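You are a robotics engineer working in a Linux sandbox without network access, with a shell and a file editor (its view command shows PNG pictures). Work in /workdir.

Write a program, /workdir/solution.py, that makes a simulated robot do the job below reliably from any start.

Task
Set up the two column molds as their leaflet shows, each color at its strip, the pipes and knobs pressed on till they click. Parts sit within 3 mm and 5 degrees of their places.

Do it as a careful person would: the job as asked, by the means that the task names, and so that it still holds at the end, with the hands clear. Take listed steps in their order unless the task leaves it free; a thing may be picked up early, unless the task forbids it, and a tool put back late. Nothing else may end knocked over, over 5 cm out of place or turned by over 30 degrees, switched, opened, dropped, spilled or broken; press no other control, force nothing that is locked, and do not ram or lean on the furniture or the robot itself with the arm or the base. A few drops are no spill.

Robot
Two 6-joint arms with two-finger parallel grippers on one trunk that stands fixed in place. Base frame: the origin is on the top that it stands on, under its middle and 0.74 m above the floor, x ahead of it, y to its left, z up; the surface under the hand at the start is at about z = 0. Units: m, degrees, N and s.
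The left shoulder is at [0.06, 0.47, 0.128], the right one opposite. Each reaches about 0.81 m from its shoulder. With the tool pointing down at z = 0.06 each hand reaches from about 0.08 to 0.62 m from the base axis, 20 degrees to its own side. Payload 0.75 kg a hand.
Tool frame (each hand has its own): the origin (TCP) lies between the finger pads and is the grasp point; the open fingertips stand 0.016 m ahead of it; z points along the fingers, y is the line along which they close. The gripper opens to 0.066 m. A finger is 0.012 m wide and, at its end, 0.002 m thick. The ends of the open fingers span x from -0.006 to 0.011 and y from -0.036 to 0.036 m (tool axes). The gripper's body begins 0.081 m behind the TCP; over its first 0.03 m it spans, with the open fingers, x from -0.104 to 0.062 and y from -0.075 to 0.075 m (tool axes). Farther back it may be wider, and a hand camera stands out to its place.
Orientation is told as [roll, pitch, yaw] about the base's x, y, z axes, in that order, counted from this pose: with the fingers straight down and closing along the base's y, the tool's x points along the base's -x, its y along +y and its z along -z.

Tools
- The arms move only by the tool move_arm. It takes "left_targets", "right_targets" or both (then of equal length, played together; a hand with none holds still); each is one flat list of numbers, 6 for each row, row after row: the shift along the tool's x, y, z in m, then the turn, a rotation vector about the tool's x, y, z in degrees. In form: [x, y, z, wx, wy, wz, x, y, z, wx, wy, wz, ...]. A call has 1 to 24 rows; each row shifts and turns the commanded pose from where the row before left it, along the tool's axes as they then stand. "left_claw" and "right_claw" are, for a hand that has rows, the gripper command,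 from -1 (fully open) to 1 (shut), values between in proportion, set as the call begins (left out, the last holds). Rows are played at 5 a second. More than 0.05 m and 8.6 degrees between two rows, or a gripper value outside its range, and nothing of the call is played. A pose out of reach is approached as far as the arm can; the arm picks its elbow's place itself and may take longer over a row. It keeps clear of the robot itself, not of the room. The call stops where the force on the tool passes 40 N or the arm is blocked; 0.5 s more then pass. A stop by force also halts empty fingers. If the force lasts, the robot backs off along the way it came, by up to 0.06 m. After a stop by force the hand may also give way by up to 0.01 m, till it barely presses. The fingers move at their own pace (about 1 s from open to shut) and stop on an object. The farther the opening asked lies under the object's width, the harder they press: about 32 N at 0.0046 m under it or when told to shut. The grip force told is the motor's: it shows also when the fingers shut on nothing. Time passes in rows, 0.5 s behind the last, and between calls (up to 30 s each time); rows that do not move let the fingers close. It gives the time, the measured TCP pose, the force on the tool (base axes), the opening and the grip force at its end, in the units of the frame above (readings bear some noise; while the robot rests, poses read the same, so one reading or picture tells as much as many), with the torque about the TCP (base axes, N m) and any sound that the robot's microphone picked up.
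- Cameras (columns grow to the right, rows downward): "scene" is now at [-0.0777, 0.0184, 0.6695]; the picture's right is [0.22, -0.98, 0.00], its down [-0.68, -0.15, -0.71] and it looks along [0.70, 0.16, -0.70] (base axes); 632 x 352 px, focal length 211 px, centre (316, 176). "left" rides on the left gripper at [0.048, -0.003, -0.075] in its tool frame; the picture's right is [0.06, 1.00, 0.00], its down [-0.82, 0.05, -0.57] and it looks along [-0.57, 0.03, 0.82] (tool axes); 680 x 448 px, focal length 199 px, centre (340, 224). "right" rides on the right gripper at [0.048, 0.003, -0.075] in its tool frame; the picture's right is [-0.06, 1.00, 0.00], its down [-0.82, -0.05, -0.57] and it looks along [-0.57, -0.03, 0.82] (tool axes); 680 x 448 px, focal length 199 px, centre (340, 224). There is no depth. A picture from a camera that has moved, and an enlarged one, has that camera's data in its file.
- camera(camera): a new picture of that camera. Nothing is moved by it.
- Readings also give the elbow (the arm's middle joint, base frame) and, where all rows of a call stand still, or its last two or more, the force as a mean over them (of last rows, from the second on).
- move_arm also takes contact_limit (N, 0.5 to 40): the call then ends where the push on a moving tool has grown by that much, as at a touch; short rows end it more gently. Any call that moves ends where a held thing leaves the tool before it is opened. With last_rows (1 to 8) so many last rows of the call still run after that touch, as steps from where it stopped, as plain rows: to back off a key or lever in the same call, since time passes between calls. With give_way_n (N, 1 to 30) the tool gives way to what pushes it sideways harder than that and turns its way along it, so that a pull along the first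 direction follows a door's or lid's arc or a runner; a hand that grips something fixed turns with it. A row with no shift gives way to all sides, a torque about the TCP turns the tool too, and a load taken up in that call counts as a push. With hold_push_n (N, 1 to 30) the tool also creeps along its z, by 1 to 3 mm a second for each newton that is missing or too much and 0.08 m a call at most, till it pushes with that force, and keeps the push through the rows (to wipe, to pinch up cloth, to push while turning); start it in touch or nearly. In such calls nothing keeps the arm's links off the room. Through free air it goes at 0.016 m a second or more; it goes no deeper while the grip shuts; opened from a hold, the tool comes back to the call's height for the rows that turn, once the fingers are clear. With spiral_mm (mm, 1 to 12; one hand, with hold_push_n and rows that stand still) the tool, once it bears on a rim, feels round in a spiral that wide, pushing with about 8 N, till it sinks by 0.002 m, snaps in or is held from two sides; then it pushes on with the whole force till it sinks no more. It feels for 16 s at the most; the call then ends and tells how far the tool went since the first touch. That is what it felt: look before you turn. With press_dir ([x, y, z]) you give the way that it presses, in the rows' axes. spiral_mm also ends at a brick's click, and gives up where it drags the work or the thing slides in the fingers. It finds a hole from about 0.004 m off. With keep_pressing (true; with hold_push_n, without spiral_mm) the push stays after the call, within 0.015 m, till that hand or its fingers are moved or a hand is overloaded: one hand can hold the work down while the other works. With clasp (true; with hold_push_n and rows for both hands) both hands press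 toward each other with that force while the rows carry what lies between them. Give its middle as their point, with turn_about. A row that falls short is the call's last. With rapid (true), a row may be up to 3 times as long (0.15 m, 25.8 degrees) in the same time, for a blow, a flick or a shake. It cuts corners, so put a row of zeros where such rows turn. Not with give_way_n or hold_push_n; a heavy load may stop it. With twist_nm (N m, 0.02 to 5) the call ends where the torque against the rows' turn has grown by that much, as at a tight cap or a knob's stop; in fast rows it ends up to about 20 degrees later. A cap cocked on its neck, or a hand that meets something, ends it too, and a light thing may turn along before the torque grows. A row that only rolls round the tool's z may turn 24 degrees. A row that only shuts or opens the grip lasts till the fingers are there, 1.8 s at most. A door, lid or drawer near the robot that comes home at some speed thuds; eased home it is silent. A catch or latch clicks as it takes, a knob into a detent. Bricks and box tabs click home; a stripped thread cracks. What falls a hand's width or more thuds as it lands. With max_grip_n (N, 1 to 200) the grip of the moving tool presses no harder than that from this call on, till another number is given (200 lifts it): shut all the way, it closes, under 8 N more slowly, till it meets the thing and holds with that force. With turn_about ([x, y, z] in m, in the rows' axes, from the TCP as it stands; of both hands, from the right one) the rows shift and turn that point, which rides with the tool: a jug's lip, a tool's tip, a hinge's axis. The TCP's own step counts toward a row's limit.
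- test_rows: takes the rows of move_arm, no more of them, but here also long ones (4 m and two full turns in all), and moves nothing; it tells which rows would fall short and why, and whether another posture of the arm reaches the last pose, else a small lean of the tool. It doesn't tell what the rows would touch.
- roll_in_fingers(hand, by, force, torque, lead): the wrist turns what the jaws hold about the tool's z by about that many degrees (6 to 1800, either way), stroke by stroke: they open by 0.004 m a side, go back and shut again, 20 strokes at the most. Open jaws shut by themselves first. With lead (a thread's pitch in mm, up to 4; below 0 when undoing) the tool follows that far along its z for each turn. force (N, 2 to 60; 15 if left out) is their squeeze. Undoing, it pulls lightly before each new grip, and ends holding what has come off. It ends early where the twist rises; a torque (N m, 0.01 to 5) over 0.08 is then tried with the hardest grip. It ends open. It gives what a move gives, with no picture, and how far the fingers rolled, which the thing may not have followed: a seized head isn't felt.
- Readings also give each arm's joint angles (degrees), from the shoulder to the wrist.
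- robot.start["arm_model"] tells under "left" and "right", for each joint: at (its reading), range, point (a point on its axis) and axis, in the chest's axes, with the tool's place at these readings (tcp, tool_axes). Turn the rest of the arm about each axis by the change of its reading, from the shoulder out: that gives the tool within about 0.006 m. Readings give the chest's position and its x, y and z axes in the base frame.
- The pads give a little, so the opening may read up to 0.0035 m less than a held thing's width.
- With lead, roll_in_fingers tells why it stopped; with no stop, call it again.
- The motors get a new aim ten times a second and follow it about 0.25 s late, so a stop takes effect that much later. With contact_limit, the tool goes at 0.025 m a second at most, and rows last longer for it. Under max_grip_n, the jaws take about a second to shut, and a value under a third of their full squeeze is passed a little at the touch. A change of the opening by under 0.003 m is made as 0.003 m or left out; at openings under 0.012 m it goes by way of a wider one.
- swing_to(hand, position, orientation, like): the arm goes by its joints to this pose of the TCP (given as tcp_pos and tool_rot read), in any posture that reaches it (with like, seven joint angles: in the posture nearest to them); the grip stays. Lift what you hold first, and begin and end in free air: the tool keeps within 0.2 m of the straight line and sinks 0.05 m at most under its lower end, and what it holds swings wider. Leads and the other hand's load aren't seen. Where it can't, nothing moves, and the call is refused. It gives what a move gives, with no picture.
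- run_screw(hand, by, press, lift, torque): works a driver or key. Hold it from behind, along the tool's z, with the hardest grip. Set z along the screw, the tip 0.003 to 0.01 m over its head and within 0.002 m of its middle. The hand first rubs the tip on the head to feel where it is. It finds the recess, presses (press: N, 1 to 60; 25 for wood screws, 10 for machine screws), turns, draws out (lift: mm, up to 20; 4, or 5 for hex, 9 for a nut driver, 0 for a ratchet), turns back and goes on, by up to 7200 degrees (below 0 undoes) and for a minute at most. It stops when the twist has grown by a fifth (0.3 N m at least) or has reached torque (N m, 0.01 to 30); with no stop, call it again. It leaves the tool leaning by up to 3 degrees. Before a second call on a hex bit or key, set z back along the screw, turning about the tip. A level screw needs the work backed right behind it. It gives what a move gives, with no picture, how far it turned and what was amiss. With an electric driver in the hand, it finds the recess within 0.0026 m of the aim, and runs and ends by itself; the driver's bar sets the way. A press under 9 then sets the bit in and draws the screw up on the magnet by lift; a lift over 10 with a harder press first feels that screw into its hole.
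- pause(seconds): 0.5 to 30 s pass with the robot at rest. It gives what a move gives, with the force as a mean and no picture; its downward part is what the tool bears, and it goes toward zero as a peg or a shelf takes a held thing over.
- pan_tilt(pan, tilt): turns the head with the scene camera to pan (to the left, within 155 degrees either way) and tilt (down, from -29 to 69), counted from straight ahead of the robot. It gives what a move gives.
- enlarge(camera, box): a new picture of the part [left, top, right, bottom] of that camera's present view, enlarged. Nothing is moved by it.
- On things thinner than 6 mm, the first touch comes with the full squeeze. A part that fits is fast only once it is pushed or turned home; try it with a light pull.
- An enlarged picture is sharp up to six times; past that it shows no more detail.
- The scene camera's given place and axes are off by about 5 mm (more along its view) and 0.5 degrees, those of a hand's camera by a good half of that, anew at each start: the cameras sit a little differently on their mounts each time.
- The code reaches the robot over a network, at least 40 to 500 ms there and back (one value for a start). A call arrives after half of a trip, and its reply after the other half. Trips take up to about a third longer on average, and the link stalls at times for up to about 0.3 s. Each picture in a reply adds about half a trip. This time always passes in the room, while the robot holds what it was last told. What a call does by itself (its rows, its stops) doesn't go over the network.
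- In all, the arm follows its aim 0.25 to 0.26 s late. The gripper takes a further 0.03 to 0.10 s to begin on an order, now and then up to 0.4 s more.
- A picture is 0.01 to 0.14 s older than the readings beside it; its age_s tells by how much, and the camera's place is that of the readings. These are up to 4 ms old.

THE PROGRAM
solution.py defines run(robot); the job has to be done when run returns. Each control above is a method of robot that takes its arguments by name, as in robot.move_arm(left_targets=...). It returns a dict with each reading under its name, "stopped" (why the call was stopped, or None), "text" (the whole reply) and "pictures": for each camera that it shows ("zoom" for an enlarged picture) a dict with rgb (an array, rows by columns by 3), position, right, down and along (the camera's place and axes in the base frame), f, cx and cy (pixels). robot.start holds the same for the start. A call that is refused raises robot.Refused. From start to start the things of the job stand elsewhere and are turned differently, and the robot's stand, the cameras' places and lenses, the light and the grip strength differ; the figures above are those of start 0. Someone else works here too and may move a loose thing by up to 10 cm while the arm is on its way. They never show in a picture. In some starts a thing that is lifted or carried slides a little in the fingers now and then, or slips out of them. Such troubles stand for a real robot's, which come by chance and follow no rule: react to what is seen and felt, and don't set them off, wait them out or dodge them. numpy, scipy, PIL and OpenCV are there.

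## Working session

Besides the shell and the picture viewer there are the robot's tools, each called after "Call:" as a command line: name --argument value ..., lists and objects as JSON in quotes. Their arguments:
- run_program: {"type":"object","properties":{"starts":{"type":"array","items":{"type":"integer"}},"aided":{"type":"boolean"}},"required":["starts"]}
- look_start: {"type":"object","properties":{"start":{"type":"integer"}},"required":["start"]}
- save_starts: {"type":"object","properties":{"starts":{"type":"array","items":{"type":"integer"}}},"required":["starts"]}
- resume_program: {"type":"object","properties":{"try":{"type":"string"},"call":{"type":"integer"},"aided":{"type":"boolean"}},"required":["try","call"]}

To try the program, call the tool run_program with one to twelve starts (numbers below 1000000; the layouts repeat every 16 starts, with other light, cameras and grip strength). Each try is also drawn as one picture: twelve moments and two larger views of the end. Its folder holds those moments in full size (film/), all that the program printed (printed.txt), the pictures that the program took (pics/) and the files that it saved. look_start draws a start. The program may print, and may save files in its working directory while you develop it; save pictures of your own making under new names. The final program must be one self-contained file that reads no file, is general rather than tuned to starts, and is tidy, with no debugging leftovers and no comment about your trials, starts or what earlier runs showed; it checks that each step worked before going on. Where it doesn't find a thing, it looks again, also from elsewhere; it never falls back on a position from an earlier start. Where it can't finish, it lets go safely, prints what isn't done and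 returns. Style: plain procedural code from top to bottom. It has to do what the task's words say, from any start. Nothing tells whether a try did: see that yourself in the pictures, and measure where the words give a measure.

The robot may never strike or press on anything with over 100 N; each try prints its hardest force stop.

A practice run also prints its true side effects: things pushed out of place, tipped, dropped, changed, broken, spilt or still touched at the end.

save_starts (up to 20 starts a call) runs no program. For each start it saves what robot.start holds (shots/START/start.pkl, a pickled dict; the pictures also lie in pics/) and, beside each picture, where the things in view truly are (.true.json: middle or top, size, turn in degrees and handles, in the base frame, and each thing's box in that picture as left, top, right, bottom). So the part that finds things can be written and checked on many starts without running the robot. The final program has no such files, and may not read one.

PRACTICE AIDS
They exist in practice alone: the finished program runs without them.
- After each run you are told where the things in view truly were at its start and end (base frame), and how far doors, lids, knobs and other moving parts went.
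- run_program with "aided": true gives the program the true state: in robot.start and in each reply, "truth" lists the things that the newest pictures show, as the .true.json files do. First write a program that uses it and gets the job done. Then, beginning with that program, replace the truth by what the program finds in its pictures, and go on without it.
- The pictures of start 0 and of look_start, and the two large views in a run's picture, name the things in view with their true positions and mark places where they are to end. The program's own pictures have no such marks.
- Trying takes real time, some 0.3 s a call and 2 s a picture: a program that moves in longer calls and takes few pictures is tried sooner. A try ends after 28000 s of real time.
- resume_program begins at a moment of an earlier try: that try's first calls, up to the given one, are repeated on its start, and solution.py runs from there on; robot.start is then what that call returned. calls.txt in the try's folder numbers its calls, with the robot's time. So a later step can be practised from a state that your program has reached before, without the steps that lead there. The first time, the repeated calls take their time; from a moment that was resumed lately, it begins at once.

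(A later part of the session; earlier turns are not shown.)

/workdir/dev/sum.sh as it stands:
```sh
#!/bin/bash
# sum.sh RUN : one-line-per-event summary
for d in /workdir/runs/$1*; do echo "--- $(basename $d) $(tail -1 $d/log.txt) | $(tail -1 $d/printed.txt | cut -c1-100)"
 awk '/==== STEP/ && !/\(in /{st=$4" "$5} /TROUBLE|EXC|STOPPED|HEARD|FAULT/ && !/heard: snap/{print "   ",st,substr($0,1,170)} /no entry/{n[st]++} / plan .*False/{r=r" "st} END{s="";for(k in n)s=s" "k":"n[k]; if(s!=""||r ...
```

Call:
run_program --starts '[108,109,110,111,116,117,118,119,120,121,122,123]'

```text
start 108: the program ran to its end; ended at 471 s after 384 calls; force stops 0; side effects: none; picture: runs/032_start108/film.png
truly, at the start (base frame, m): pipe end cup middle [0.098, 0.219, 0.012], turned 127.0 degrees; pink flower screen middle [0.216, 0.313, 0.071], turned 48.0 degrees; pipe end cup middle [0.134, -0.087, 0.012], turned -50.0 degrees; blue star screen middle [0.205, 0.084, 0.071], turned -115.0 degrees; wooden guide bar middle [0.419, 0.075, 0.008], turned 78.0 degrees; clear mold pipe middle [0.407, 0.287, 0.025], turned -114.0 degrees; pink pull knob middle [0.215, 0.142, 0.01], turned -62.0 degrees; clear mold pipe middle [0.358, -0.122, 0.025], turned -34.0 degrees; blue pull knob middle [0.262, -0.056, 0.01], turned 107.0 degrees; column mold stand middle [0.315, 0.1, 0.011], turned -90.0 degrees; heart block middle [0.325, -0.2, 0.014], turned -93.0 degrees; letter n block middle [0.255, -0.2, 0.014], turned -94.0 degrees; column mold leaflet middle [0.579, 0.1, 0.133], turned -90.0 degrees; letter o block middle [0.325, -0.255, 0.014], turned -87.0 degrees; letter p block middle [0.255, -0.255, 0.014], turned -85.0 degrees; red clamp nut middle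 [0.22, -0.35, 0.007], turned 0.0 degrees
truly, at the end (base frame, m): pipe end cup middle [0.316, 0.147, 0.024], turned 168.0 degrees; pink flower screen middle [0.316, 0.146, 0.089], turned 49.0 degrees; pipe end cup middle [0.315, 0.054, 0.024], turned -21.0 degrees; blue star screen middle [0.314, 0.055, 0.089], turned -105.0 degrees; wooden guide bar middle [0.315, 0.101, 0.121], turned -91.0 degrees; clear mold pipe middle [0.315, 0.054, 0.068], turned -136.0 degrees; pink pull knob middle [0.316, 0.146, 0.158], turned 34.0 degrees; clear mold pipe middle [0.316, 0.147, 0.068], turned 35.0 degrees; blue pull knob middle [0.314, 0.055, 0.158], turned 179.0 degrees; embosser leaflet middle [0.579, -0.39, 0.133], turned -90.0 degrees; clamp frame middle [0.42, -0.39, 0.005], turned -90.0 degrees; embosser bed middle [0.315, -0.39, 0.022], turned -90.0 degrees; red clamp nut middle [0.22, -0.43, 0.007], turned 0.0 degrees; red clamp nut middle [0.22, -0.35, 0.007], turned 0.0 degrees; letter o block middle [0.325, -0.255, 0.014], turned -87.0 degrees; letter p block middle [0.255, -0.255, 0.014], turned -85.0 degrees
Trouble: it was not where it had been seen
Both molds are set up.

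start 109: the program ran to its end; ended at 479 s after 350 calls; force stops 0; side effects: none; picture: runs/032_start109/film.png
truly, at the start (base frame, m): pipe end cup middle [0.257, 0.162, 0.012], turned -64.0 degrees; pink flower screen middle [0.379, 0.251, 0.071], turned -53.0 degrees; pipe end cup middle [0.165, 0.017, 0.012], turned -118.0 degrees; blue star screen middle [0.476, 0.187, 0.071], turned -145.0 degrees; wooden guide bar middle [0.325, 0.375, 0.008], turned 170.0 degrees; clear mold pipe middle [0.456, 0.338, 0.025], turned 90.0 degrees; pink pull knob middle [0.148, 0.172, 0.01], turned -39.0 degrees; clear mold pipe middle [0.411, -0.04, 0.025], turned 9.0 degrees; blue pull knob middle [0.28, -0.042, 0.01], turned 88.0 degrees; embosser bed middle [0.365, -0.39, 0.022], turned -90.0 degrees; clamp frame middle [0.47, -0.39, 0.005], turned -90.0 degrees; red clamp nut middle [0.27, -0.43, 0.007], turned 0.0 degrees; red clamp nut middle [0.27, -0.35, 0.007], turned 0.0 degrees; embosser leaflet middle [0.629, -0.39, 0.133], turned -90.0 degrees; letter o block middle [0.375, -0.255, 0.014], turned -87.0 degrees; letter p block middle [0.305, -0.255, 0.014], turned -85.0 degrees
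truly, at the end (base frame, m): pipe end cup middle [0.365, 0.053, 0.024], turned -47.0 degrees; pink flower screen middle [0.366, 0.145, 0.089], turned -64.0 degrees; pipe end cup middle [0.366, 0.145, 0.024], turned -88.0 degrees; blue star screen middle [0.365, 0.054, 0.089], turned -133.0 degrees; wooden guide bar middle [0.367, 0.099, 0.121], turned 89.0 degrees; clear mold pipe middle [0.366, 0.145, 0.068], turned 179.0 degrees; pink pull knob middle [0.366, 0.145, 0.158], turned -15.0 degrees; clear mold pipe middle [0.365, 0.053, 0.068], turned 33.0 degrees; blue pull knob middle [0.365, 0.054, 0.158], turned 97.0 degrees; embosser bed middle [0.365, -0.39, 0.022], turned -90.0 degrees; red clamp nut middle [0.27, -0.43, 0.007], turned 0.0 degrees; embosser leaflet middle [0.629, -0.39, 0.133], turned -90.0 degrees; clamp frame middle [0.47, -0.39, 0.005], turned -90.0 degrees; red clamp nut middle [0.27, -0.35, 0.007], turned 0.0 degrees; letter o block middle [0.375, -0.255, 0.014], turned -87.0 degrees; letter p block middle [0.305, -0.255, 0.014], turned -85.0 degrees
Both molds are set up.

start 110: the program ran to its end; ended at 532 s after 406 calls; force stops 0; side effects: none; picture: runs/032_start110/film.png
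truly, at the start (base frame, m): pipe end cup middle [0.117, 0.227, 0.012], turned 127.0 degrees; pink flower screen middle [0.273, 0.132, 0.071], turned -112.0 degrees; pipe end cup middle [0.46, -0.132, 0.012], turned -115.0 degrees; blue star screen middle [0.263, 0.012, 0.071], turned 125.0 degrees; wooden guide bar middle [0.446, 0.003, 0.008], turned 99.0 degrees; clear mold pipe middle [0.45, 0.301, 0.025], turned -59.0 degrees; pink pull knob middle [0.154, 0.096, 0.01], turned 51.0 degrees; clear mold pipe middle [0.367, -0.032, 0.025], turned -91.0 degrees; blue pull knob middle [0.215, 0.229, 0.01], turned -8.0 degrees; heart block middle [0.375, -0.15, 0.014], turned -93.0 degrees; letter n block middle [0.305, -0.15, 0.014], turned -94.0 degrees; letter o block middle [0.375, -0.205, 0.014], turned -87.0 degrees; letter p block middle [0.305, -0.205, 0.014], turned -85.0 degrees; column mold stand middle [0.365, 0.15, 0.011], turned -90.0 degrees; red clamp nut middle [0.27, -0.3, 0.007], turned 0.0 degrees; embosser bed middle [0.365, -0.34, 0.022], turned -90.0 degrees
truly, at the end (base frame, m): pipe end cup middle [0.366, 0.195, 0.024], turned 158.0 degrees; pink flower screen middle [0.366, 0.195, 0.089], turned -95.0 degrees; pipe end cup middle [0.365, 0.104, 0.024], turned 61.0 degrees; blue star screen middle [0.366, 0.105, 0.089], turned 146.0 degrees; wooden guide bar middle [0.367, 0.149, 0.121], turned 90.0 degrees; clear mold pipe middle [0.366, 0.195, 0.068], turned 31.0 degrees; pink pull knob middle [0.366, 0.195, 0.158], turned 77.0 degrees; clear mold pipe middle [0.365, 0.104, 0.068], turned -77.0 degrees; blue pull knob middle [0.366, 0.105, 0.158], turned 24.0 degrees; embosser bed middle [0.365, -0.34, 0.022], turned -90.0 degrees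; red clamp nut middle [0.27, -0.38, 0.007], turned 0.0 degrees; clamp frame middle [0.47, -0.34, 0.005], turned -90.0 degrees; embosser leaflet middle [0.629, -0.34, 0.133], turned -90.0 degrees; red clamp nut middle [0.27, -0.3, 0.007], turned 0.0 degrees; letter o block middle [0.375, -0.205, 0.014], turned -87.0 degrees; letter p block middle [0.305, -0.205, 0.014], turned -85.0 degrees
Both molds are set up.

start 111: the program ran to its end; ended at 457 s after 366 calls; force stops 0; side effects: none; picture: runs/032_start111/film.png
truly, at the start (base frame, m): pipe end cup middle [0.183, 0.178, 0.012], turned -68.0 degrees; pink flower screen middle [0.453, 0.369, 0.071], turned 54.0 degrees; pipe end cup middle [0.194, 0.087, 0.012], turned -92.0 degrees; blue star screen middle [0.262, 0.066, 0.071], turned -83.0 degrees; wooden guide bar middle [0.25, 0.346, 0.008], turned 157.0 degrees; clear mold pipe middle [0.43, 0.262, 0.025], turned 27.0 degrees; pink pull knob middle [0.291, 0.159, 0.01], turned -93.0 degrees; clear mold pipe middle [0.418, -0.142, 0.025], turned 172.0 degrees; blue pull knob middle [0.229, -0.031, 0.01], turned -176.0 degrees; embosser bed middle [0.365, -0.39, 0.022], turned -90.0 degrees; clamp frame middle [0.47, -0.39, 0.005], turned -90.0 degrees; red clamp nut middle [0.27, -0.43, 0.007], turned 0.0 degrees; red clamp nut middle [0.27, -0.35, 0.007], turned 0.0 degrees; embosser leaflet middle [0.629, -0.39, 0.133], turned -90.0 degrees; letter o block middle [0.375, -0.255, 0.014], turned -87.0 degrees; letter p block middle [0.305, -0.255, 0.014], turned -85.0 degrees
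truly, at the end (base frame, m): pipe end cup middle [0.365, 0.146, 0.024], turned -23.0 degrees; pink flower screen middle [0.365, 0.147, 0.089], turned 26.0 degrees; pipe end cup middle [0.365, 0.053, 0.024], turned 24.0 degrees; blue star screen middle [0.366, 0.053, 0.089], turned -53.0 degrees; wooden guide bar middle [0.366, 0.1, 0.121], turned 90.0 degrees; clear mold pipe middle [0.365, 0.053, 0.068], turned 43.0 degrees; pink pull knob middle [0.365, 0.147, 0.158], turned -76.0 degrees; clear mold pipe middle [0.365, 0.146, 0.068], turned 17.0 degrees; blue pull knob middle [0.366, 0.053, 0.158], turned -165.0 degrees; embosser bed middle [0.365, -0.39, 0.022], turned -90.0 degrees; embosser leaflet middle [0.629, -0.39, 0.133], turned -90.0 degrees; red clamp nut middle [0.27, -0.43, 0.007], turned 0.0 degrees; clamp frame middle [0.47, -0.39, 0.005], turned -90.0 degrees; red clamp nut middle [0.27, -0.35, 0.007], turned 0.0 degrees; letter o block middle [0.375, -0.255, 0.014], turned -87.0 degrees; letter p block middle [0.305, -0.255, 0.014], turned -85.0 degrees
Trouble: it slipped out of the fingers
Both molds are set up.

start 116: the program ran to its end; ended at 562 s after 437 calls; force stops 0; side effects: none; picture: runs/032_start116/film.png
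truly, at the start (base frame, m): pipe end cup middle [0.484, 0.176, 0.012], turned 180.0 degrees; pink flower screen middle [0.332, 0.253, 0.071], turned -62.0 degrees; pipe end cup middle [0.268, -0.061, 0.012], turned 151.0 degrees; blue star screen middle [0.375, -0.042, 0.071], turned 117.0 degrees; wooden guide bar middle [0.47, 0.052, 0.008], turned -105.0 degrees; clear mold pipe middle [0.467, 0.288, 0.025], turned 155.0 degrees; pink pull knob middle [0.276, 0.108, 0.01], turned 78.0 degrees; clear mold pipe middle [0.466, -0.182, 0.025], turned -98.0 degrees; blue pull knob middle [0.194, 0.119, 0.01], turned -136.0 degrees; heart block middle [0.375, -0.2, 0.014], turned -93.0 degrees; letter n block middle [0.305, -0.2, 0.014], turned -94.0 degrees; column mold stand middle [0.365, 0.1, 0.011], turned -90.0 degrees; letter o block middle [0.375, -0.255, 0.014], turned -87.0 degrees; letter p block middle [0.305, -0.255, 0.014], turned -85.0 degrees; column mold leaflet middle [0.629, 0.1, 0.133], turned -90.0 degrees; red clamp nut middle [0.27, -0.35, 0.007], turned 0.0 degrees
truly, at the end (base frame, m): pipe end cup middle [0.365, 0.146, 0.024], turned -74.0 degrees; pink flower screen middle [0.366, 0.146, 0.089], turned -74.0 degrees; pipe end cup middle [0.364, 0.054, 0.024], turned -179.0 degrees; blue star screen middle [0.364, 0.055, 0.089], turned -170.0 degrees; wooden guide bar middle [0.365, 0.099, 0.121], turned -92.0 degrees; clear mold pipe middle [0.364, 0.054, 0.068], turned -150.0 degrees; pink pull knob middle [0.366, 0.146, 0.158], turned -140.0 degrees; clear mold pipe middle [0.365, 0.146, 0.068], turned 39.0 degrees; blue pull knob middle [0.364, 0.055, 0.158], turned -106.0 degrees; embosser bed middle [0.365, -0.39, 0.022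], turned -90.0 degrees; red clamp nut middle [0.27, -0.43, 0.007], turned 0.0 degrees; clamp frame middle [0.47, -0.39, 0.005], turned -90.0 degrees; embosser leaflet middle [0.629, -0.39, 0.133], turned -90.0 degrees; red clamp nut middle [0.27, -0.35, 0.007], turned 0.0 degrees; letter o block middle [0.375, -0.255, 0.014], turned -87.0 degrees; letter p block middle [0.305, -0.255, 0.014], turned -85.0 degrees
Trouble: it is not seen to sit in its place
Both molds are set up.

start 117: the program ran to its end; ended at 451 s after 354 calls; force stops 0; side effects: none; picture: runs/032_start117/film.png
truly, at the start (base frame, m): pipe end cup middle [0.335, 0.248, 0.012], turned -157.0 degrees; pink flower screen middle [0.266, 0.149, 0.071], turned -15.0 degrees; pipe end cup middle [0.26, -0.125, 0.012], turned -130.0 degrees; blue star screen middle [0.125, 0.113, 0.071], turned 162.0 degrees; wooden guide bar middle [0.471, 0.107, 0.008], turned 71.0 degrees; clear mold pipe middle [0.46, 0.33, 0.025], turned 178.0 degrees; pink pull knob middle [0.266, 0.068, 0.01], turned -2.0 degrees; clear mold pipe middle [0.377, -0.08, 0.025], turned -8.0 degrees; blue pull knob middle [0.199, -0.034, 0.01], turned 166.0 degrees; heart block middle [0.375, -0.2, 0.014], turned -93.0 degrees; letter n block middle [0.305, -0.2, 0.014], turned -94.0 degrees; column mold stand middle [0.365, 0.1, 0.011], turned -90.0 degrees; letter o block middle [0.375, -0.255, 0.014], turned -87.0 degrees; letter p block middle [0.305, -0.255, 0.014], turned -85.0 degrees; column mold leaflet middle [0.629, 0.1, 0.133], turned -90.0 degrees; red clamp nut middle [0.27, -0.35, 0.007], turned 0.0 degrees
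truly, at the end (base frame, m): pipe end cup middle [0.365, 0.055, 0.024], turned 172.0 degrees; pink flower screen middle [0.366, 0.146, 0.089], turned 0.0 degrees; pipe end cup middle [0.365, 0.146, 0.024], turned 55.0 degrees; blue star screen middle [0.364, 0.055, 0.089], turned -160.0 degrees; wooden guide bar middle [0.365, 0.1, 0.121], turned 89.0 degrees; clear mold pipe middle [0.365, 0.146, 0.068], turned 34.0 degrees; pink pull knob middle [0.366, 0.146, 0.158], turned 110.0 degrees; clear mold pipe middle [0.365, 0.055, 0.068], turned -137.0 degrees; blue pull knob middle [0.364, 0.055, 0.158], turned -172.0 degrees; embosser bed middle [0.365, -0.39, 0.022], turned -90.0 degrees; red clamp nut middle [0.27, -0.43, 0.007], turned 0.0 degrees; clamp frame middle [0.47, -0.39, 0.005], turned -90.0 degrees; embosser leaflet middle [0.629, -0.39, 0.133], turned -90.0 degrees; red clamp nut middle [0.27, -0.35, 0.007], turned 0.0 degrees; letter o block middle [0.375, -0.255, 0.014], turned -87.0 degrees; letter p block middle [0.305, -0.255, 0.014], turned -85.0 degrees
Both molds are set up.

start 118: the program ran to its end; ended at 650 s after 448 calls; force stops 0; side effects: none; picture: runs/032_start118/film.png
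truly, at the start (base frame, m): pipe end cup middle [0.304, 0.255, 0.012], turned 173.0 degrees; pink flower screen middle [0.165, -0.026, 0.071], turned -154.0 degrees; pipe end cup middle [0.398, 0.242, 0.012], turned -148.0 degrees; blue star screen middle [0.374, -0.053, 0.071], turned 68.0 degrees; wooden guide bar middle [0.456, 0.081, 0.008], turned -81.0 degrees; clear mold pipe middle [0.478, 0.226, 0.025], turned -1.0 degrees; pink pull knob middle [0.212, 0.058, 0.01], turned 138.0 degrees; clear mold pipe middle [0.451, -0.153, 0.025], turned -126.0 degrees; blue pull knob middle [0.258, -0.036, 0.01], turned 59.0 degrees; column mold stand middle [0.365, 0.1, 0.011], turned -90.0 degrees; letter n block middle [0.305, -0.2, 0.014], turned -94.0 degrees; heart block middle [0.375, -0.2, 0.014], turned -93.0 degrees; letter p block middle [0.305, -0.255, 0.014], turned -85.0 degrees; letter o block middle [0.375, -0.255, 0.014], turned -87.0 degrees; column mold leaflet middle [0.629, 0.1, 0.133], turned -90.0 degrees; red clamp nut middle [0.27, -0.35, 0.007], turned 0.0 degrees
truly, at the end (base frame, m): pipe end cup middle [0.364, 0.054, 0.024], turned 96.0 degrees; pink flower screen middle [0.165, -0.026, 0.071], turned -154.0 degrees; pipe end cup middle [0.398, 0.242, 0.012], turned -148.0 degrees; blue star screen middle [0.374, -0.053, 0.071], turned 68.0 degrees; wooden guide bar middle [0.456, 0.081, 0.008], turned -81.0 degrees; clear mold pipe middle [0.478, 0.22, 0.025], turned -91.0 degrees; pink pull knob middle [0.212, 0.058, 0.01], turned 138.0 degrees; clear mold pipe middle [0.451, -0.153, 0.025], turned -126.0 degrees; blue pull knob middle [0.258, -0.036, 0.01], turned 59.0 degrees; embosser bed middle [0.365, -0.39, 0.022],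 turned -90.0 degrees; embosser leaflet middle [0.629, -0.39, 0.133], turned -90.0 degrees; clamp frame middle [0.47, -0.39, 0.005], turned -90.0 degrees; red clamp nut middle [0.27, -0.43, 0.007], turned 0.0 degrees; red clamp nut middle [0.27, -0.35, 0.007], turned 0.0 degrees; letter o block middle [0.375, -0.255, 0.014], turned -87.0 degrees; letter p block middle [0.305, -0.255, 0.014], turned -85.0 degrees
Trouble: it slipped out of the fingers
Trouble: it was not where it had been seen
Trouble: it was not where it had been seen
Trouble: it was not where it had been seen
Trouble: the fingers missed it
Trouble: it was not where it had been seen
Trouble: it was not where it had been seen
Trouble: it was not where it had been seen
Trouble: it was not where it had been seen
Trouble: it was not where it had been seen
Trouble: it was not where it had been seen
Trouble: it was not where it had been seen
Not done: pink cup, blue pipe, pink pipe, blue screen, pink screen, bar, blue knob, pink knob

start 119: the program ran to its end; ended at 484 s after 395 calls; force stops 0; side effects: none; picture: runs/032_start119/film.png
truly, at the start (base frame, m): pipe end cup middle [0.269, 0.26, 0.012], turned 95.0 degrees; pink flower screen middle [0.359, 0.281, 0.071], turned -129.0 degrees; pipe end cup middle [0.251, -0.058, 0.012], turned 6.0 degrees; blue star screen middle [0.405, -0.144, 0.071], turned 113.0 degrees; wooden guide bar middle [0.197, 0.097, 0.008], turned 104.0 degrees; clear mold pipe middle [0.472, 0.367, 0.025], turned -180.0 degrees; pink pull knob middle [0.123, 0.154, 0.01], turned -94.0 degrees; clear mold pipe middle [0.456, -0.034, 0.025], turned 35.0 degrees; blue pull knob middle [0.26, 0.099, 0.01], turned -67.0 degrees; embosser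 bed middle [0.365, -0.39, 0.022], turned -90.0 degrees; clamp frame middle [0.47, -0.39, 0.005], turned -90.0 degrees; red clamp nut middle [0.27, -0.43, 0.007], turned 0.0 degrees; red clamp nut middle [0.27, -0.35, 0.007], turned 0.0 degrees; embosser leaflet middle [0.629, -0.39, 0.133], turned -90.0 degrees; letter o block middle [0.375, -0.255, 0.014], turned -87.0 degrees; letter p block middle [0.305, -0.255, 0.014], turned -85.0 degrees
truly, at the end (base frame, m): pipe end cup middle [0.366, 0.146, 0.024], turned 84.0 degrees; pink flower screen middle [0.367, 0.145, 0.089], turned -144.0 degrees; pipe end cup middle [0.366, 0.054, 0.024], turned 35.0 degrees; blue star screen middle [0.366, 0.053, 0.089], turned -161.0 degrees; wooden guide bar middle [0.367, 0.099, 0.121], turned 90.0 degrees; clear mold pipe middle [0.366, 0.146, 0.068], turned 32.0 degrees; pink pull knob middle [0.367, 0.145, 0.158], turned -61.0 degrees; clear mold pipe middle [0.366, 0.054, 0.068], turned -150.0 degrees; blue pull knob middle [0.366, 0.053, 0.158], turned 46.0 degrees; embosser bed middle [0.365, -0.39, 0.022], turned -90.0 degrees; clamp frame middle [0.47, -0.39, 0.005], turned -90.0 degrees; red clamp nut middle [0.27, -0.43, 0.007], turned 0.0 degrees; embosser leaflet middle [0.629, -0.39, 0.133], turned -90.0 degrees; red clamp nut middle [0.27, -0.35, 0.007], turned 0.0 degrees; letter o block middle [0.375, -0.255, 0.014], turned -87.0 degrees; letter p block middle [0.305, -0.255, 0.014], turned -85.0 degrees
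Both molds are set up.

start 120: the program ran to its end; ended at 574 s after 377 calls; force stops 0; side effects: none; picture: runs/032_start120/film.png
truly, at the start (base frame, m): pipe end cup middle [0.176, 0.191, 0.012], turned 40.0 degrees; pink flower screen middle [0.363, 0.452, 0.071], turned -8.0 degrees; pipe end cup middle [0.315, 0.039, 0.012], turned 76.0 degrees; blue star screen middle [0.441, -0.07, 0.071], turned 156.0 degrees; wooden guide bar middle [0.234, 0.375, 0.008], turned -8.0 degrees; clear mold pipe middle [0.472, 0.312, 0.025], turned 75.0 degrees; pink pull knob middle [0.209, 0.298, 0.01], turned 170.0 degrees; clear mold pipe middle [0.434, 0.05, 0.025], turned -178.0 degrees; blue pull knob middle [0.202, 0.064, 0.01], turned -165.0 degrees; embosser bed middle [0.365, -0.29, 0.022], turned -90.0 degrees; red clamp nut middle [0.27, -0.33, 0.007], turned 0.0 degrees; clamp frame middle [0.47, -0.29, 0.005], turned -90.0 degrees; column mold stand middle [0.365, 0.2, 0.011], turned -90.0 degrees; embosser leaflet middle [0.629, -0.29, 0.133], turned -90.0 degrees; red clamp nut middle [0.27, -0.25, 0.007], turned 0.0 degrees; letter o block middle [0.375, -0.155, 0.014], turned -87.0 degrees
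truly, at the end (base frame, m): pipe end cup middle [0.365, 0.245, 0.024], turned 69.0 degrees; pink flower screen middle [0.366, 0.244, 0.089], turned -41.0 degrees; pipe end cup middle [0.366, 0.154, 0.024], turned 77.0 degrees; blue star screen middle [0.366, 0.154, 0.089], turned -122.0 degrees; wooden guide bar middle [0.367, 0.199, 0.121], turned -90.0 degrees; clear mold pipe middle [0.365, 0.245, 0.068], turned 29.0 degrees; pink pull knob middle [0.366, 0.244, 0.158], turned 167.0 degrees; clear mold pipe middle [0.366, 0.154, 0.068], turned -117.0 degrees; blue pull knob middle [0.366, 0.154, 0.158], turned -131.0 degrees; embosser bed middle [0.365, -0.29, 0.022], turned -90.0 degrees; red clamp nut middle [0.27, -0.33, 0.007], turned 0.0 degrees; clamp frame middle [0.47, -0.29, 0.005], turned -90.0 degrees; embosser leaflet middle [0.629, -0.29, 0.133], turned -90.0 degrees; red clamp nut middle [0.27, -0.25, 0.007], turned 0.0 degrees; column mold stand middle [0.365, 0.2, 0.011], turned -90.0 degrees; column mold leaflet middle [0.629, 0.2, 0.133], turned -90.0 degrees
Both molds are set up.

start 121: the program ran to its end; ended at 515 s after 404 calls; force stops 0; side effects: none; picture: runs/032_start121/film.png
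truly, at the start (base frame, m): pipe end cup middle [0.233, 0.265, 0.012], turned 163.0 degrees; pink flower screen middle [0.202, 0.082, 0.071], turned 5.0 degrees; pipe end cup middle [0.209, -0.029, 0.012], turned 48.0 degrees; blue star screen middle [0.271, -0.124, 0.071], turned -146.0 degrees; wooden guide bar middle [0.417, 0.105, 0.008], turned -70.0 degrees; clear mold pipe middle [0.384, 0.266, 0.025], turned 17.0 degrees; pink pull knob middle [0.235, 0.173, 0.01], turned 92.0 degrees; clear mold pipe middle [0.397, -0.06, 0.025], turned 31.0 degrees; blue pull knob middle [0.115, -0.031, 0.01], turned 178.0 degrees; column mold stand middle [0.315, 0.1, 0.011], turned -90.0 degrees; heart block middle [0.325, -0.2, 0.014], turned -93.0 degrees; letter n block middle [0.255, -0.2, 0.014], turned -94.0 degrees; column mold leaflet middle [0.579, 0.1, 0.133], turned -90.0 degrees; letter o block middle [0.325, -0.255, 0.014], turned -87.0 degrees; letter p block middle [0.255, -0.255, 0.014], turned -85.0 degrees; red clamp nut middle [0.22, -0.35, 0.007], turned 0.0 degrees
truly, at the end (base frame, m): pipe end cup middle [0.316, 0.145, 0.024], turned 178.0 degrees; pink flower screen middle [0.316, 0.145, 0.089], turned 20.0 degrees; pipe end cup middle [0.315, 0.053, 0.024], turned 77.0 degrees; blue star screen middle [0.315, 0.053, 0.089], turned -77.0 degrees; wooden guide bar middle [0.316, 0.099, 0.121], turned -91.0 degrees; clear mold pipe middle [0.316, 0.145, 0.068], turned 35.0 degrees; pink pull knob middle [0.316, 0.145, 0.158], turned 150.0 degrees; clear mold pipe middle [0.315, 0.053, 0.068], turned -30.0 degrees; blue pull knob middle [0.315, 0.053, 0.158], turned -125.0 degrees; embosser leaflet middle [0.579, -0.39, 0.133], turned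 -90.0 degrees; embosser bed middle [0.315, -0.39, 0.022], turned -90.0 degrees; clamp frame middle [0.42, -0.39, 0.005], turned -90.0 degrees; red clamp nut middle [0.22, -0.43, 0.007], turned 0.0 degrees; red clamp nut middle [0.22, -0.35, 0.007], turned 0.0 degrees; letter o block middle [0.325, -0.255, 0.014], turned -87.0 degrees; letter p block middle [0.255, -0.255, 0.014], turned -85.0 degrees
Trouble: it is not seen to sit in its place
Both molds are set up.

start 122: the program ran to its end; ended at 474 s after 399 calls; force stops 0; side effects: none; picture: runs/032_start122/film.png
truly, at the start (base frame, m): pipe end cup middle [0.144, 0.187, 0.012], turned -7.0 degrees; pink flower screen middle [0.344, 0.246, 0.071], turned 22.0 degrees; pipe end cup middle [0.111, -0.055, 0.012], turned -112.0 degrees; blue star screen middle [0.299, -0.053, 0.071], turned 68.0 degrees; wooden guide bar middle [0.49, 0.095, 0.008], turned -96.0 degrees; clear mold pipe middle [0.457, 0.331, 0.025], turned -140.0 degrees; pink pull knob middle [0.266, 0.123, 0.01], turned 58.0 degrees; clear mold pipe middle [0.455, -0.124, 0.025], turned -159.0 degrees; blue pull knob middle [0.233, -0.017, 0.01], turned -69.0 degrees; heart block middle [0.375, -0.2, 0.014], turned -93.0 degrees; column mold stand middle [0.365, 0.1, 0.011], turned -90.0 degrees; letter n block middle [0.305, -0.2, 0.014], turned -94.0 degrees; letter o block middle [0.375, -0.255, 0.014], turned -87.0 degrees; letter p block middle [0.305, -0.255, 0.014], turned -85.0 degrees; column mold leaflet middle [0.629, 0.1, 0.133], turned -90.0 degrees; red clamp nut middle [0.27, -0.35, 0.007], turned 0.0 degrees
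truly, at the end (base frame, m): pipe end cup middle [0.365, 0.054, 0.024], turned 25.0 degrees; pink flower screen middle [0.366, 0.145, 0.089], turned 29.0 degrees; pipe end cup middle [0.365, 0.145, 0.024], turned -91.0 degrees; blue star screen middle [0.365, 0.053, 0.089], turned 109.0 degrees; wooden guide bar middle [0.366, 0.099, 0.121], turned 89.0 degrees; clear mold pipe middle [0.365, 0.145, 0.068], turned 46.0 degrees; pink pull knob middle [0.366, 0.145, 0.158], turned 104.0 degrees; clear mold pipe middle [0.365, 0.054, 0.068], turned -59.0 degrees; blue pull knob middle [0.365, 0.053, 0.158], turned -63.0 degrees; embosser bed middle [0.365, -0.39, 0.022], turned -90.0 degrees; red clamp nut middle [0.27, -0.43, 0.007], turned 0.0 degrees; clamp frame middle [0.47, -0.39, 0.005], turned -90.0 degrees; embosser leaflet middle [0.629, -0.39, 0.133], turned -90.0 degrees; red clamp nut middle [0.27, -0.35, 0.007], turned 0.0 degrees; letter o block middle [0.375, -0.255, 0.014], turned -87.0 degrees; letter p block middle [0.305, -0.255, 0.014], turned -85.0 degrees
Both molds are set up.

start 123: the program ran to its end; ended at 494 s after 408 calls; force stops 0; side effects: none; picture: runs/032_start123/film.png
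truly, at the start (base frame, m): pipe end cup middle [0.42, 0.271, 0.012], turned -66.0 degrees; pink flower screen middle [0.232, 0.253, 0.071], turned -67.0 degrees; pipe end cup middle [0.294, -0.076, 0.012], turned 158.0 degrees; blue star screen middle [0.182, -0.017, 0.071], turned 44.0 degrees; wooden guide bar middle [0.467, 0.074, 0.008], turned -73.0 degrees; clear mold pipe middle [0.525, 0.372, 0.025], turned 148.0 degrees; pink pull knob middle [0.267, 0.099, 0.01], turned -85.0 degrees; clear mold pipe middle [0.442, -0.076, 0.025], turned 160.0 degrees; blue pull knob middle [0.223, 0.129, 0.01], turned 130.0 degrees; column mold stand middle [0.365, 0.1, 0.011], turned -90.0 degrees; heart block middle [0.375, -0.2, 0.014], turned -93.0 degrees; letter n block middle [0.305, -0.2, 0.014], turned -94.0 degrees; letter o block middle [0.375, -0.255, 0.014], turned -87.0 degrees; letter p block middle [0.305, -0.255, 0.014], turned -85.0 degrees; column mold leaflet middle [0.63, 0.079, 0.133], turned -89.0 degrees; red clamp nut middle [0.27, -0.35, 0.007], turned 0.0 degrees
truly, at the end (base frame, m): pipe end cup middle [0.366, 0.145, 0.024], turned -73.0 degrees; pink flower screen middle [0.366, 0.145, 0.089], turned -52.0 degrees; pipe end cup middle [0.365, 0.054, 0.024], turned 177.0 degrees; blue star screen middle [0.364, 0.053, 0.089], turned 100.0 degrees; wooden guide bar middle [0.366, 0.099, 0.121], turned 88.0 degrees; clear mold pipe middle [0.366, 0.145, 0.068], turned -68.0 degrees; pink pull knob middle [0.366, 0.145, 0.158], turned 6.0 degrees; clear mold pipe middle [0.365, 0.054, 0.068], turned 30.0 degrees; blue pull knob middle [0.364, 0.053, 0.158], turned 140.0 degrees; embosser bed middle [0.365, -0.39, 0.022], turned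 -90.0 degrees; clamp frame middle [0.47, -0.39, 0.005], turned -90.0 degrees; red clamp nut middle [0.27, -0.43, 0.007], turned 0.0 degrees; embosser leaflet middle [0.629, -0.39, 0.133], turned -90.0 degrees; red clamp nut middle [0.27, -0.35, 0.007], turned 0.0 degrees; letter o block middle [0.375, -0.255, 0.014], turned -87.0 degrees; letter p block middle [0.305, -0.255, 0.014], turned -85.0 degrees
Trouble: it was not where it had been seen
Trouble: it slipped out of the fingers
Both molds are set up.
```

```bash
cd /workdir; dev/sum.sh 032 | cut -c1-150 | grep -v "not where"; grep -v "steer\|calibrated\|  travel\|sight\|glide" runs/032_start118/log.txt | cut -c1-150 | awk '$1<150' | head -90
```

```text
--- 032_start108 384 END clock 470.60 real 444 | Both molds are set up.
    misses (bar None):1 (pipe pink):1 relays
--- 032_start109 350 END clock 477.50 real 442 | Both molds are set up.
--- 032_start110 406 END clock 530.80 real 481 | Both molds are set up.
    misses (screen blue):1 (cup blue):1 relays
--- 032_start111 366 END clock 455.90 real 435 | Both molds are set up.
    (cup pink) 76 STOPPED stopped in row 9 (left hand): the held thing left the tool; the commanded pose is now the measured one
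    (cup pink) 76 TROUBLE it slipped out of the fingers
    misses (pipe pink):1 relays
--- 032_start116 437 END clock 560.80 real 514 | Both molds are set up.
    (screen blue) 249 TROUBLE it is not seen to sit in its place
    misses (screen blue):1 relays (pipe pink) (bar None)
--- 032_start117 354 END clock 450.10 real 422 | Both molds are set up.
--- 032_start118 448 END clock 649.50 real 763 | Not done: pink cup, blue pipe, pink pipe, blue screen, pink screen, bar, blue knob, pink knob
    (cup blue) 52 STOPPED stopped in row 5 (left hand): the held thing left the tool; the commanded pose is now the measured one
    (cup blue) 52 HEARD heard: thud
    (cup blue) 52 TROUBLE it slipped out of the fingers
    (cup pink) 233 TROUBLE the fingers missed it
    misses relays (cup pink) (cup pink) (cup pink) (cup pink) (cup pink) (cup pink) (cup pink) (cup pink) (cup pink) (cup pink)
--- 032_start119 395 END clock 482.90 real 457 | Both molds are set up.
    misses relays (screen blue)
--- 032_start120 377 END clock 570.50 real 483 | Both molds are set up.
    misses (screen blue):1 relays (screen blue)
--- 032_start121 404 END clock 513.80 real 470 | Both molds are set up.
    (screen blue) 243 TROUBLE it is not seen to sit in its place
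    misses relays (screen blue)
--- 032_start122 399 END clock 473.30 real 446 | Both molds are set up.
    misses relays (bar None)
--- 032_start123 408 END clock 493.60 real 469 | Both molds are set up.
    (bar None) 267 STOPPED stopped in row 7 (left hand): the held thing left the tool; the commanded pose is now the measured one
    (bar None) 267 TROUBLE it slipped out of the fingers
    misses relays (bar None) (bar None)
0 lens right [-0.9 0.2 1.5 3.9 0.4 -3.0] 0.98
1 lens left [-0.9 -0.0 1.7 0.4 -1.5 -4.0] 0.99
2 ==== STEP (cup blue) clock 6.30 real 2
7 search stand None [0.373 0.099 0.010] 0.467 1.00 1.00 242.85
8 stand [0.377 0.102 0.000] 0.99 [0.007 -0.003 0.002 0.000 0.001 0.002] {'pink': np.float64(0.046), 'blue': np.float64(-0.046)}
9 search screen pink [0.177 -0.024 0.071] 0.021 0.99 0.99 63.75
9 search screen pink [0.230 -0.033 0.013] 97.00 0.506 0.506 4.49
9 search screen pink [0.230 -0.033 0.013] 97.00 0.554 0.554 6.53
9 search screen pink [0.232 -0.033 0.013] 97.00 0.598 0.598 8.26
10 search screen blue [0.439 -0.058 0.013] 97.00 0.80 0.80 13.18
10 search screen blue [0.386 -0.051 0.071] 0.019 0.97 0.97 52.44
10 search screen blue [0.440 -0.059 0.013] 97.00 0.84 0.84 14.79
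10 search screen blue [0.440 -0.058 0.013] 97.00 0.72 0.72 10.77
11 search knob pink [0.223 0.060 0.010] 0.000 1.00 1.00 20.97
11 search knob pink [0.222 0.060 0.010] 180.00 0.525 0.75 2.43
11 search knob pink [0.220 0.059 0.011] 90.00 0.679 0.75 5.34
12 search knob blue [0.269 -0.034 0.010] 0.001 1.00 1.00 20.06
12 search knob blue [0.267 -0.034 0.010] 180.00 0.544 0.78 2.77
12 search knob blue [0.270 -0.034 0.011] 90.00 0.455 0.667 1.05
13 search bar tan [0.468 0.083 0.007] 0.002 0.90 0.90 93.67
13 search bar tan [0.465 0.083 0.011] 90.00 0.439 0.626 3.98
13 search bar tan [0.469 0.083 0.011] 90.00 0.429 0.613 2.46
13 search bar tan [0.471 0.084 0.008] 180.00 0.646 0.646 24.88
14 search pipe grey [0.463 -0.151 0.024] 89.99 0.89 0.89 83.89
15 search pipe grey [0.452 0.248 0.025] 90.00 0.505 0.514 16.64
15 search pipe grey [0.427 0.204 0.050] 0.005 0.350 0.414 -7.69
16 search pipe grey [0.466 0.231 0.025] 90.00 0.455 0.455 9.42
16 search pipe grey [0.461 0.235 0.050] 0.002 0.387 0.387 -2.13
17 search pipe grey [0.404 0.242 0.025] 90.00 0.372 0.397 -4.62
17 search pipe grey [0.402 0.243 0.050] 0.004 0.359 0.380 -6.92
18 search cup grey [0.315 0.257 0.012] 0.009 0.96 0.96 82.27
18 search cup grey [0.304 0.250 0.028] 90.00 0.590 0.590 7.73
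18 search cup grey [0.315 0.257 0.012] 180.00 0.92 0.92 20.56
19 search cup grey [0.476 -0.329 0.012] 0.001 0.378 0.438 -2.57
19 search cup grey [0.463 -0.319 0.028] 90.00 0.335 0.404 -2.89
19 search cup grey [0.472 -0.330 0.012] 180.00 0.368 0.434 -1.11
20 search cup grey [0.474 -0.382 0.012] 0.001 0.304 0.537 -10.87
20 search cup grey [0.470 -0.372 0.028] 90.00 0.259 0.471 -6.64
20 search cup grey [0.475 -0.382 0.012] 180.00 0.327 0.523 -2.48
21 search cup grey [0.464 -0.329 0.012] 0.002 0.299 0.373 -11.70
21 search cup grey [0.459 -0.331 0.012] 180.00 0.277 0.395 -4.25
22 search cup grey [0.483 -0.317 0.028] 90.00 0.207 0.386 -8.50
22 plan cup blue left 0.00 2.32 True
42 look cup [-0.112 -0.109 -0.036] [-0.096 -0.295 0.173] 0.98 260
44 look cup [-0.055 -0.085 0.071] [0.146 0.025 0.192] 0.99 248
47 look cup [-0.010 -0.012 -0.041] [0.073 -0.049 -0.171] 1.00 232
49 gripped 0.055 [0.1 -1.0 0.1] [-1.8 -0.6 -0.8]
51 in hand cup [-0.004 -0.040 -0.001] [0.86 -0.18 -0.43] (1.05 1.00) 229 0.055
52 STOPPED stopped in row 5 (left hand): the held thing left the tool; the commanded pose is now the measured one
52 HEARD heard: thud
52 TROUBLE it slipped out of the fingers
57 follow [-0.000 0.000 0.000 -0.000 -0.000 -0.000] 0.99
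58 search cup grey [0.349 0.242 0.012] 0.008 0.91 0.91 71.32
58 search cup grey [0.336 0.236 0.028] 90.00 0.71 0.71 31.78
58 search cup grey [0.349 0.242 0.012] 179.99 0.93 0.93 51.55
59 search cup grey [0.473 -0.330 0.012] 0.001 0.329 0.388 -8.18
59 search cup grey [0.459 -0.332 0.028] 90.00 0.431 0.439 1.07
59 search cup grey [0.477 -0.330 0.012] 180.00 0.381 0.522 -0.640
60 search cup grey [0.474 -0.381 0.012] 0.002 0.225 0.444 -20.05
60 search cup grey [0.444 -0.377 0.028] 90.00 0.147 0.473 -8.62
60 search cup grey [0.475 -0.382 0.012] 180.00 0.343 0.550 -1.91
61 search cup grey [0.459 -0.330 0.012] 0.002 0.203 0.284 -23.23
61 search cup grey [0.459 -0.331 0.012] 180.00 0.326 0.456 -2.57
62 search cup grey [0.484 -0.320 0.028] 90.00 0.223 0.329 -7.70
62 plan cup blue left 0.00 1.99 True
65 look cup [0.050 -0.163 -0.011] [-0.126 -0.074 0.228] 1.00 261
65 look cup [-179.9 2.7 -0.3] [-0.2 -0.1 24.2] 0.99 192
67 look cup [0.050 -0.076 0.194] [0.174 0.083 0.320] 1.00 248
70 look cup [0.030 0.007 0.292] [-0.113 -0.144 -0.446] 1.00 233
72 gripped 0.055 [0.470 -0.294 -0.115] [0.8 -0.3 1.0]
74 in hand cup [-0.262 0.277 0.000] [1.0 -0.1 -0.3] (1.05 1.00) 231 0.055
75 ==== STEP (in cupblue) clock 96.30 real 113
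76 in hand cup [-0.110 0.004 -0.000] [0.057 0.012 -0.055] (1.04 0.99) 229 0.055
78 in hand cup [0.069 0.040 -0.001] [-0.011 -0.022 0.060] (1.04 0.99) 229 0.055
86 in hand cup [-0.107 0.039 0.000] [0.030 0.068 -0.102] (1.05 1.00) 195 0.055
86 dip cup [0.70 0.37 -0.14] [-0.6 0.1 -3.3] [0.4 -0.2 1.3]
86 entry cup 0
88 lowered [-0.4 -0.2 1.2] [1.1 -0.5 3.3]
92 placed cup blue [-0.84 0.13 0.08] 0.013 0.99
92 ==== STEP (cup pink) clock 113.20 real 129
96 follow [-0.000 0.000 0.000 0.000 -0.000 0.000] 0.98
97 in place? cup 0.99 150 [-0.60 0.41 0.02]
97 plan cup pink right -112.50 25.40 False
117 look cup [-0.002 -0.035 -0.153] [0.7 -3.2 -0.5] 0.628 180
117 TROUBLE it was not where it had been seen
122 follow [-0.000 0.000 0.000 0.000 -0.000 0.000] 0.99
123 in place? cup 0.99 150 [-0.599 0.410 0.017]
124 search cup grey [0.475 -0.329 0.012] 0.002 0.335 0.386 -7.61
124 search cup grey [0.462 -0.325 0.028] 90.00 0.177 0.465 -7.74
124 search cup grey [0.471 -0.330 0.012] 180.00 0.330 0.389 -2.40
```

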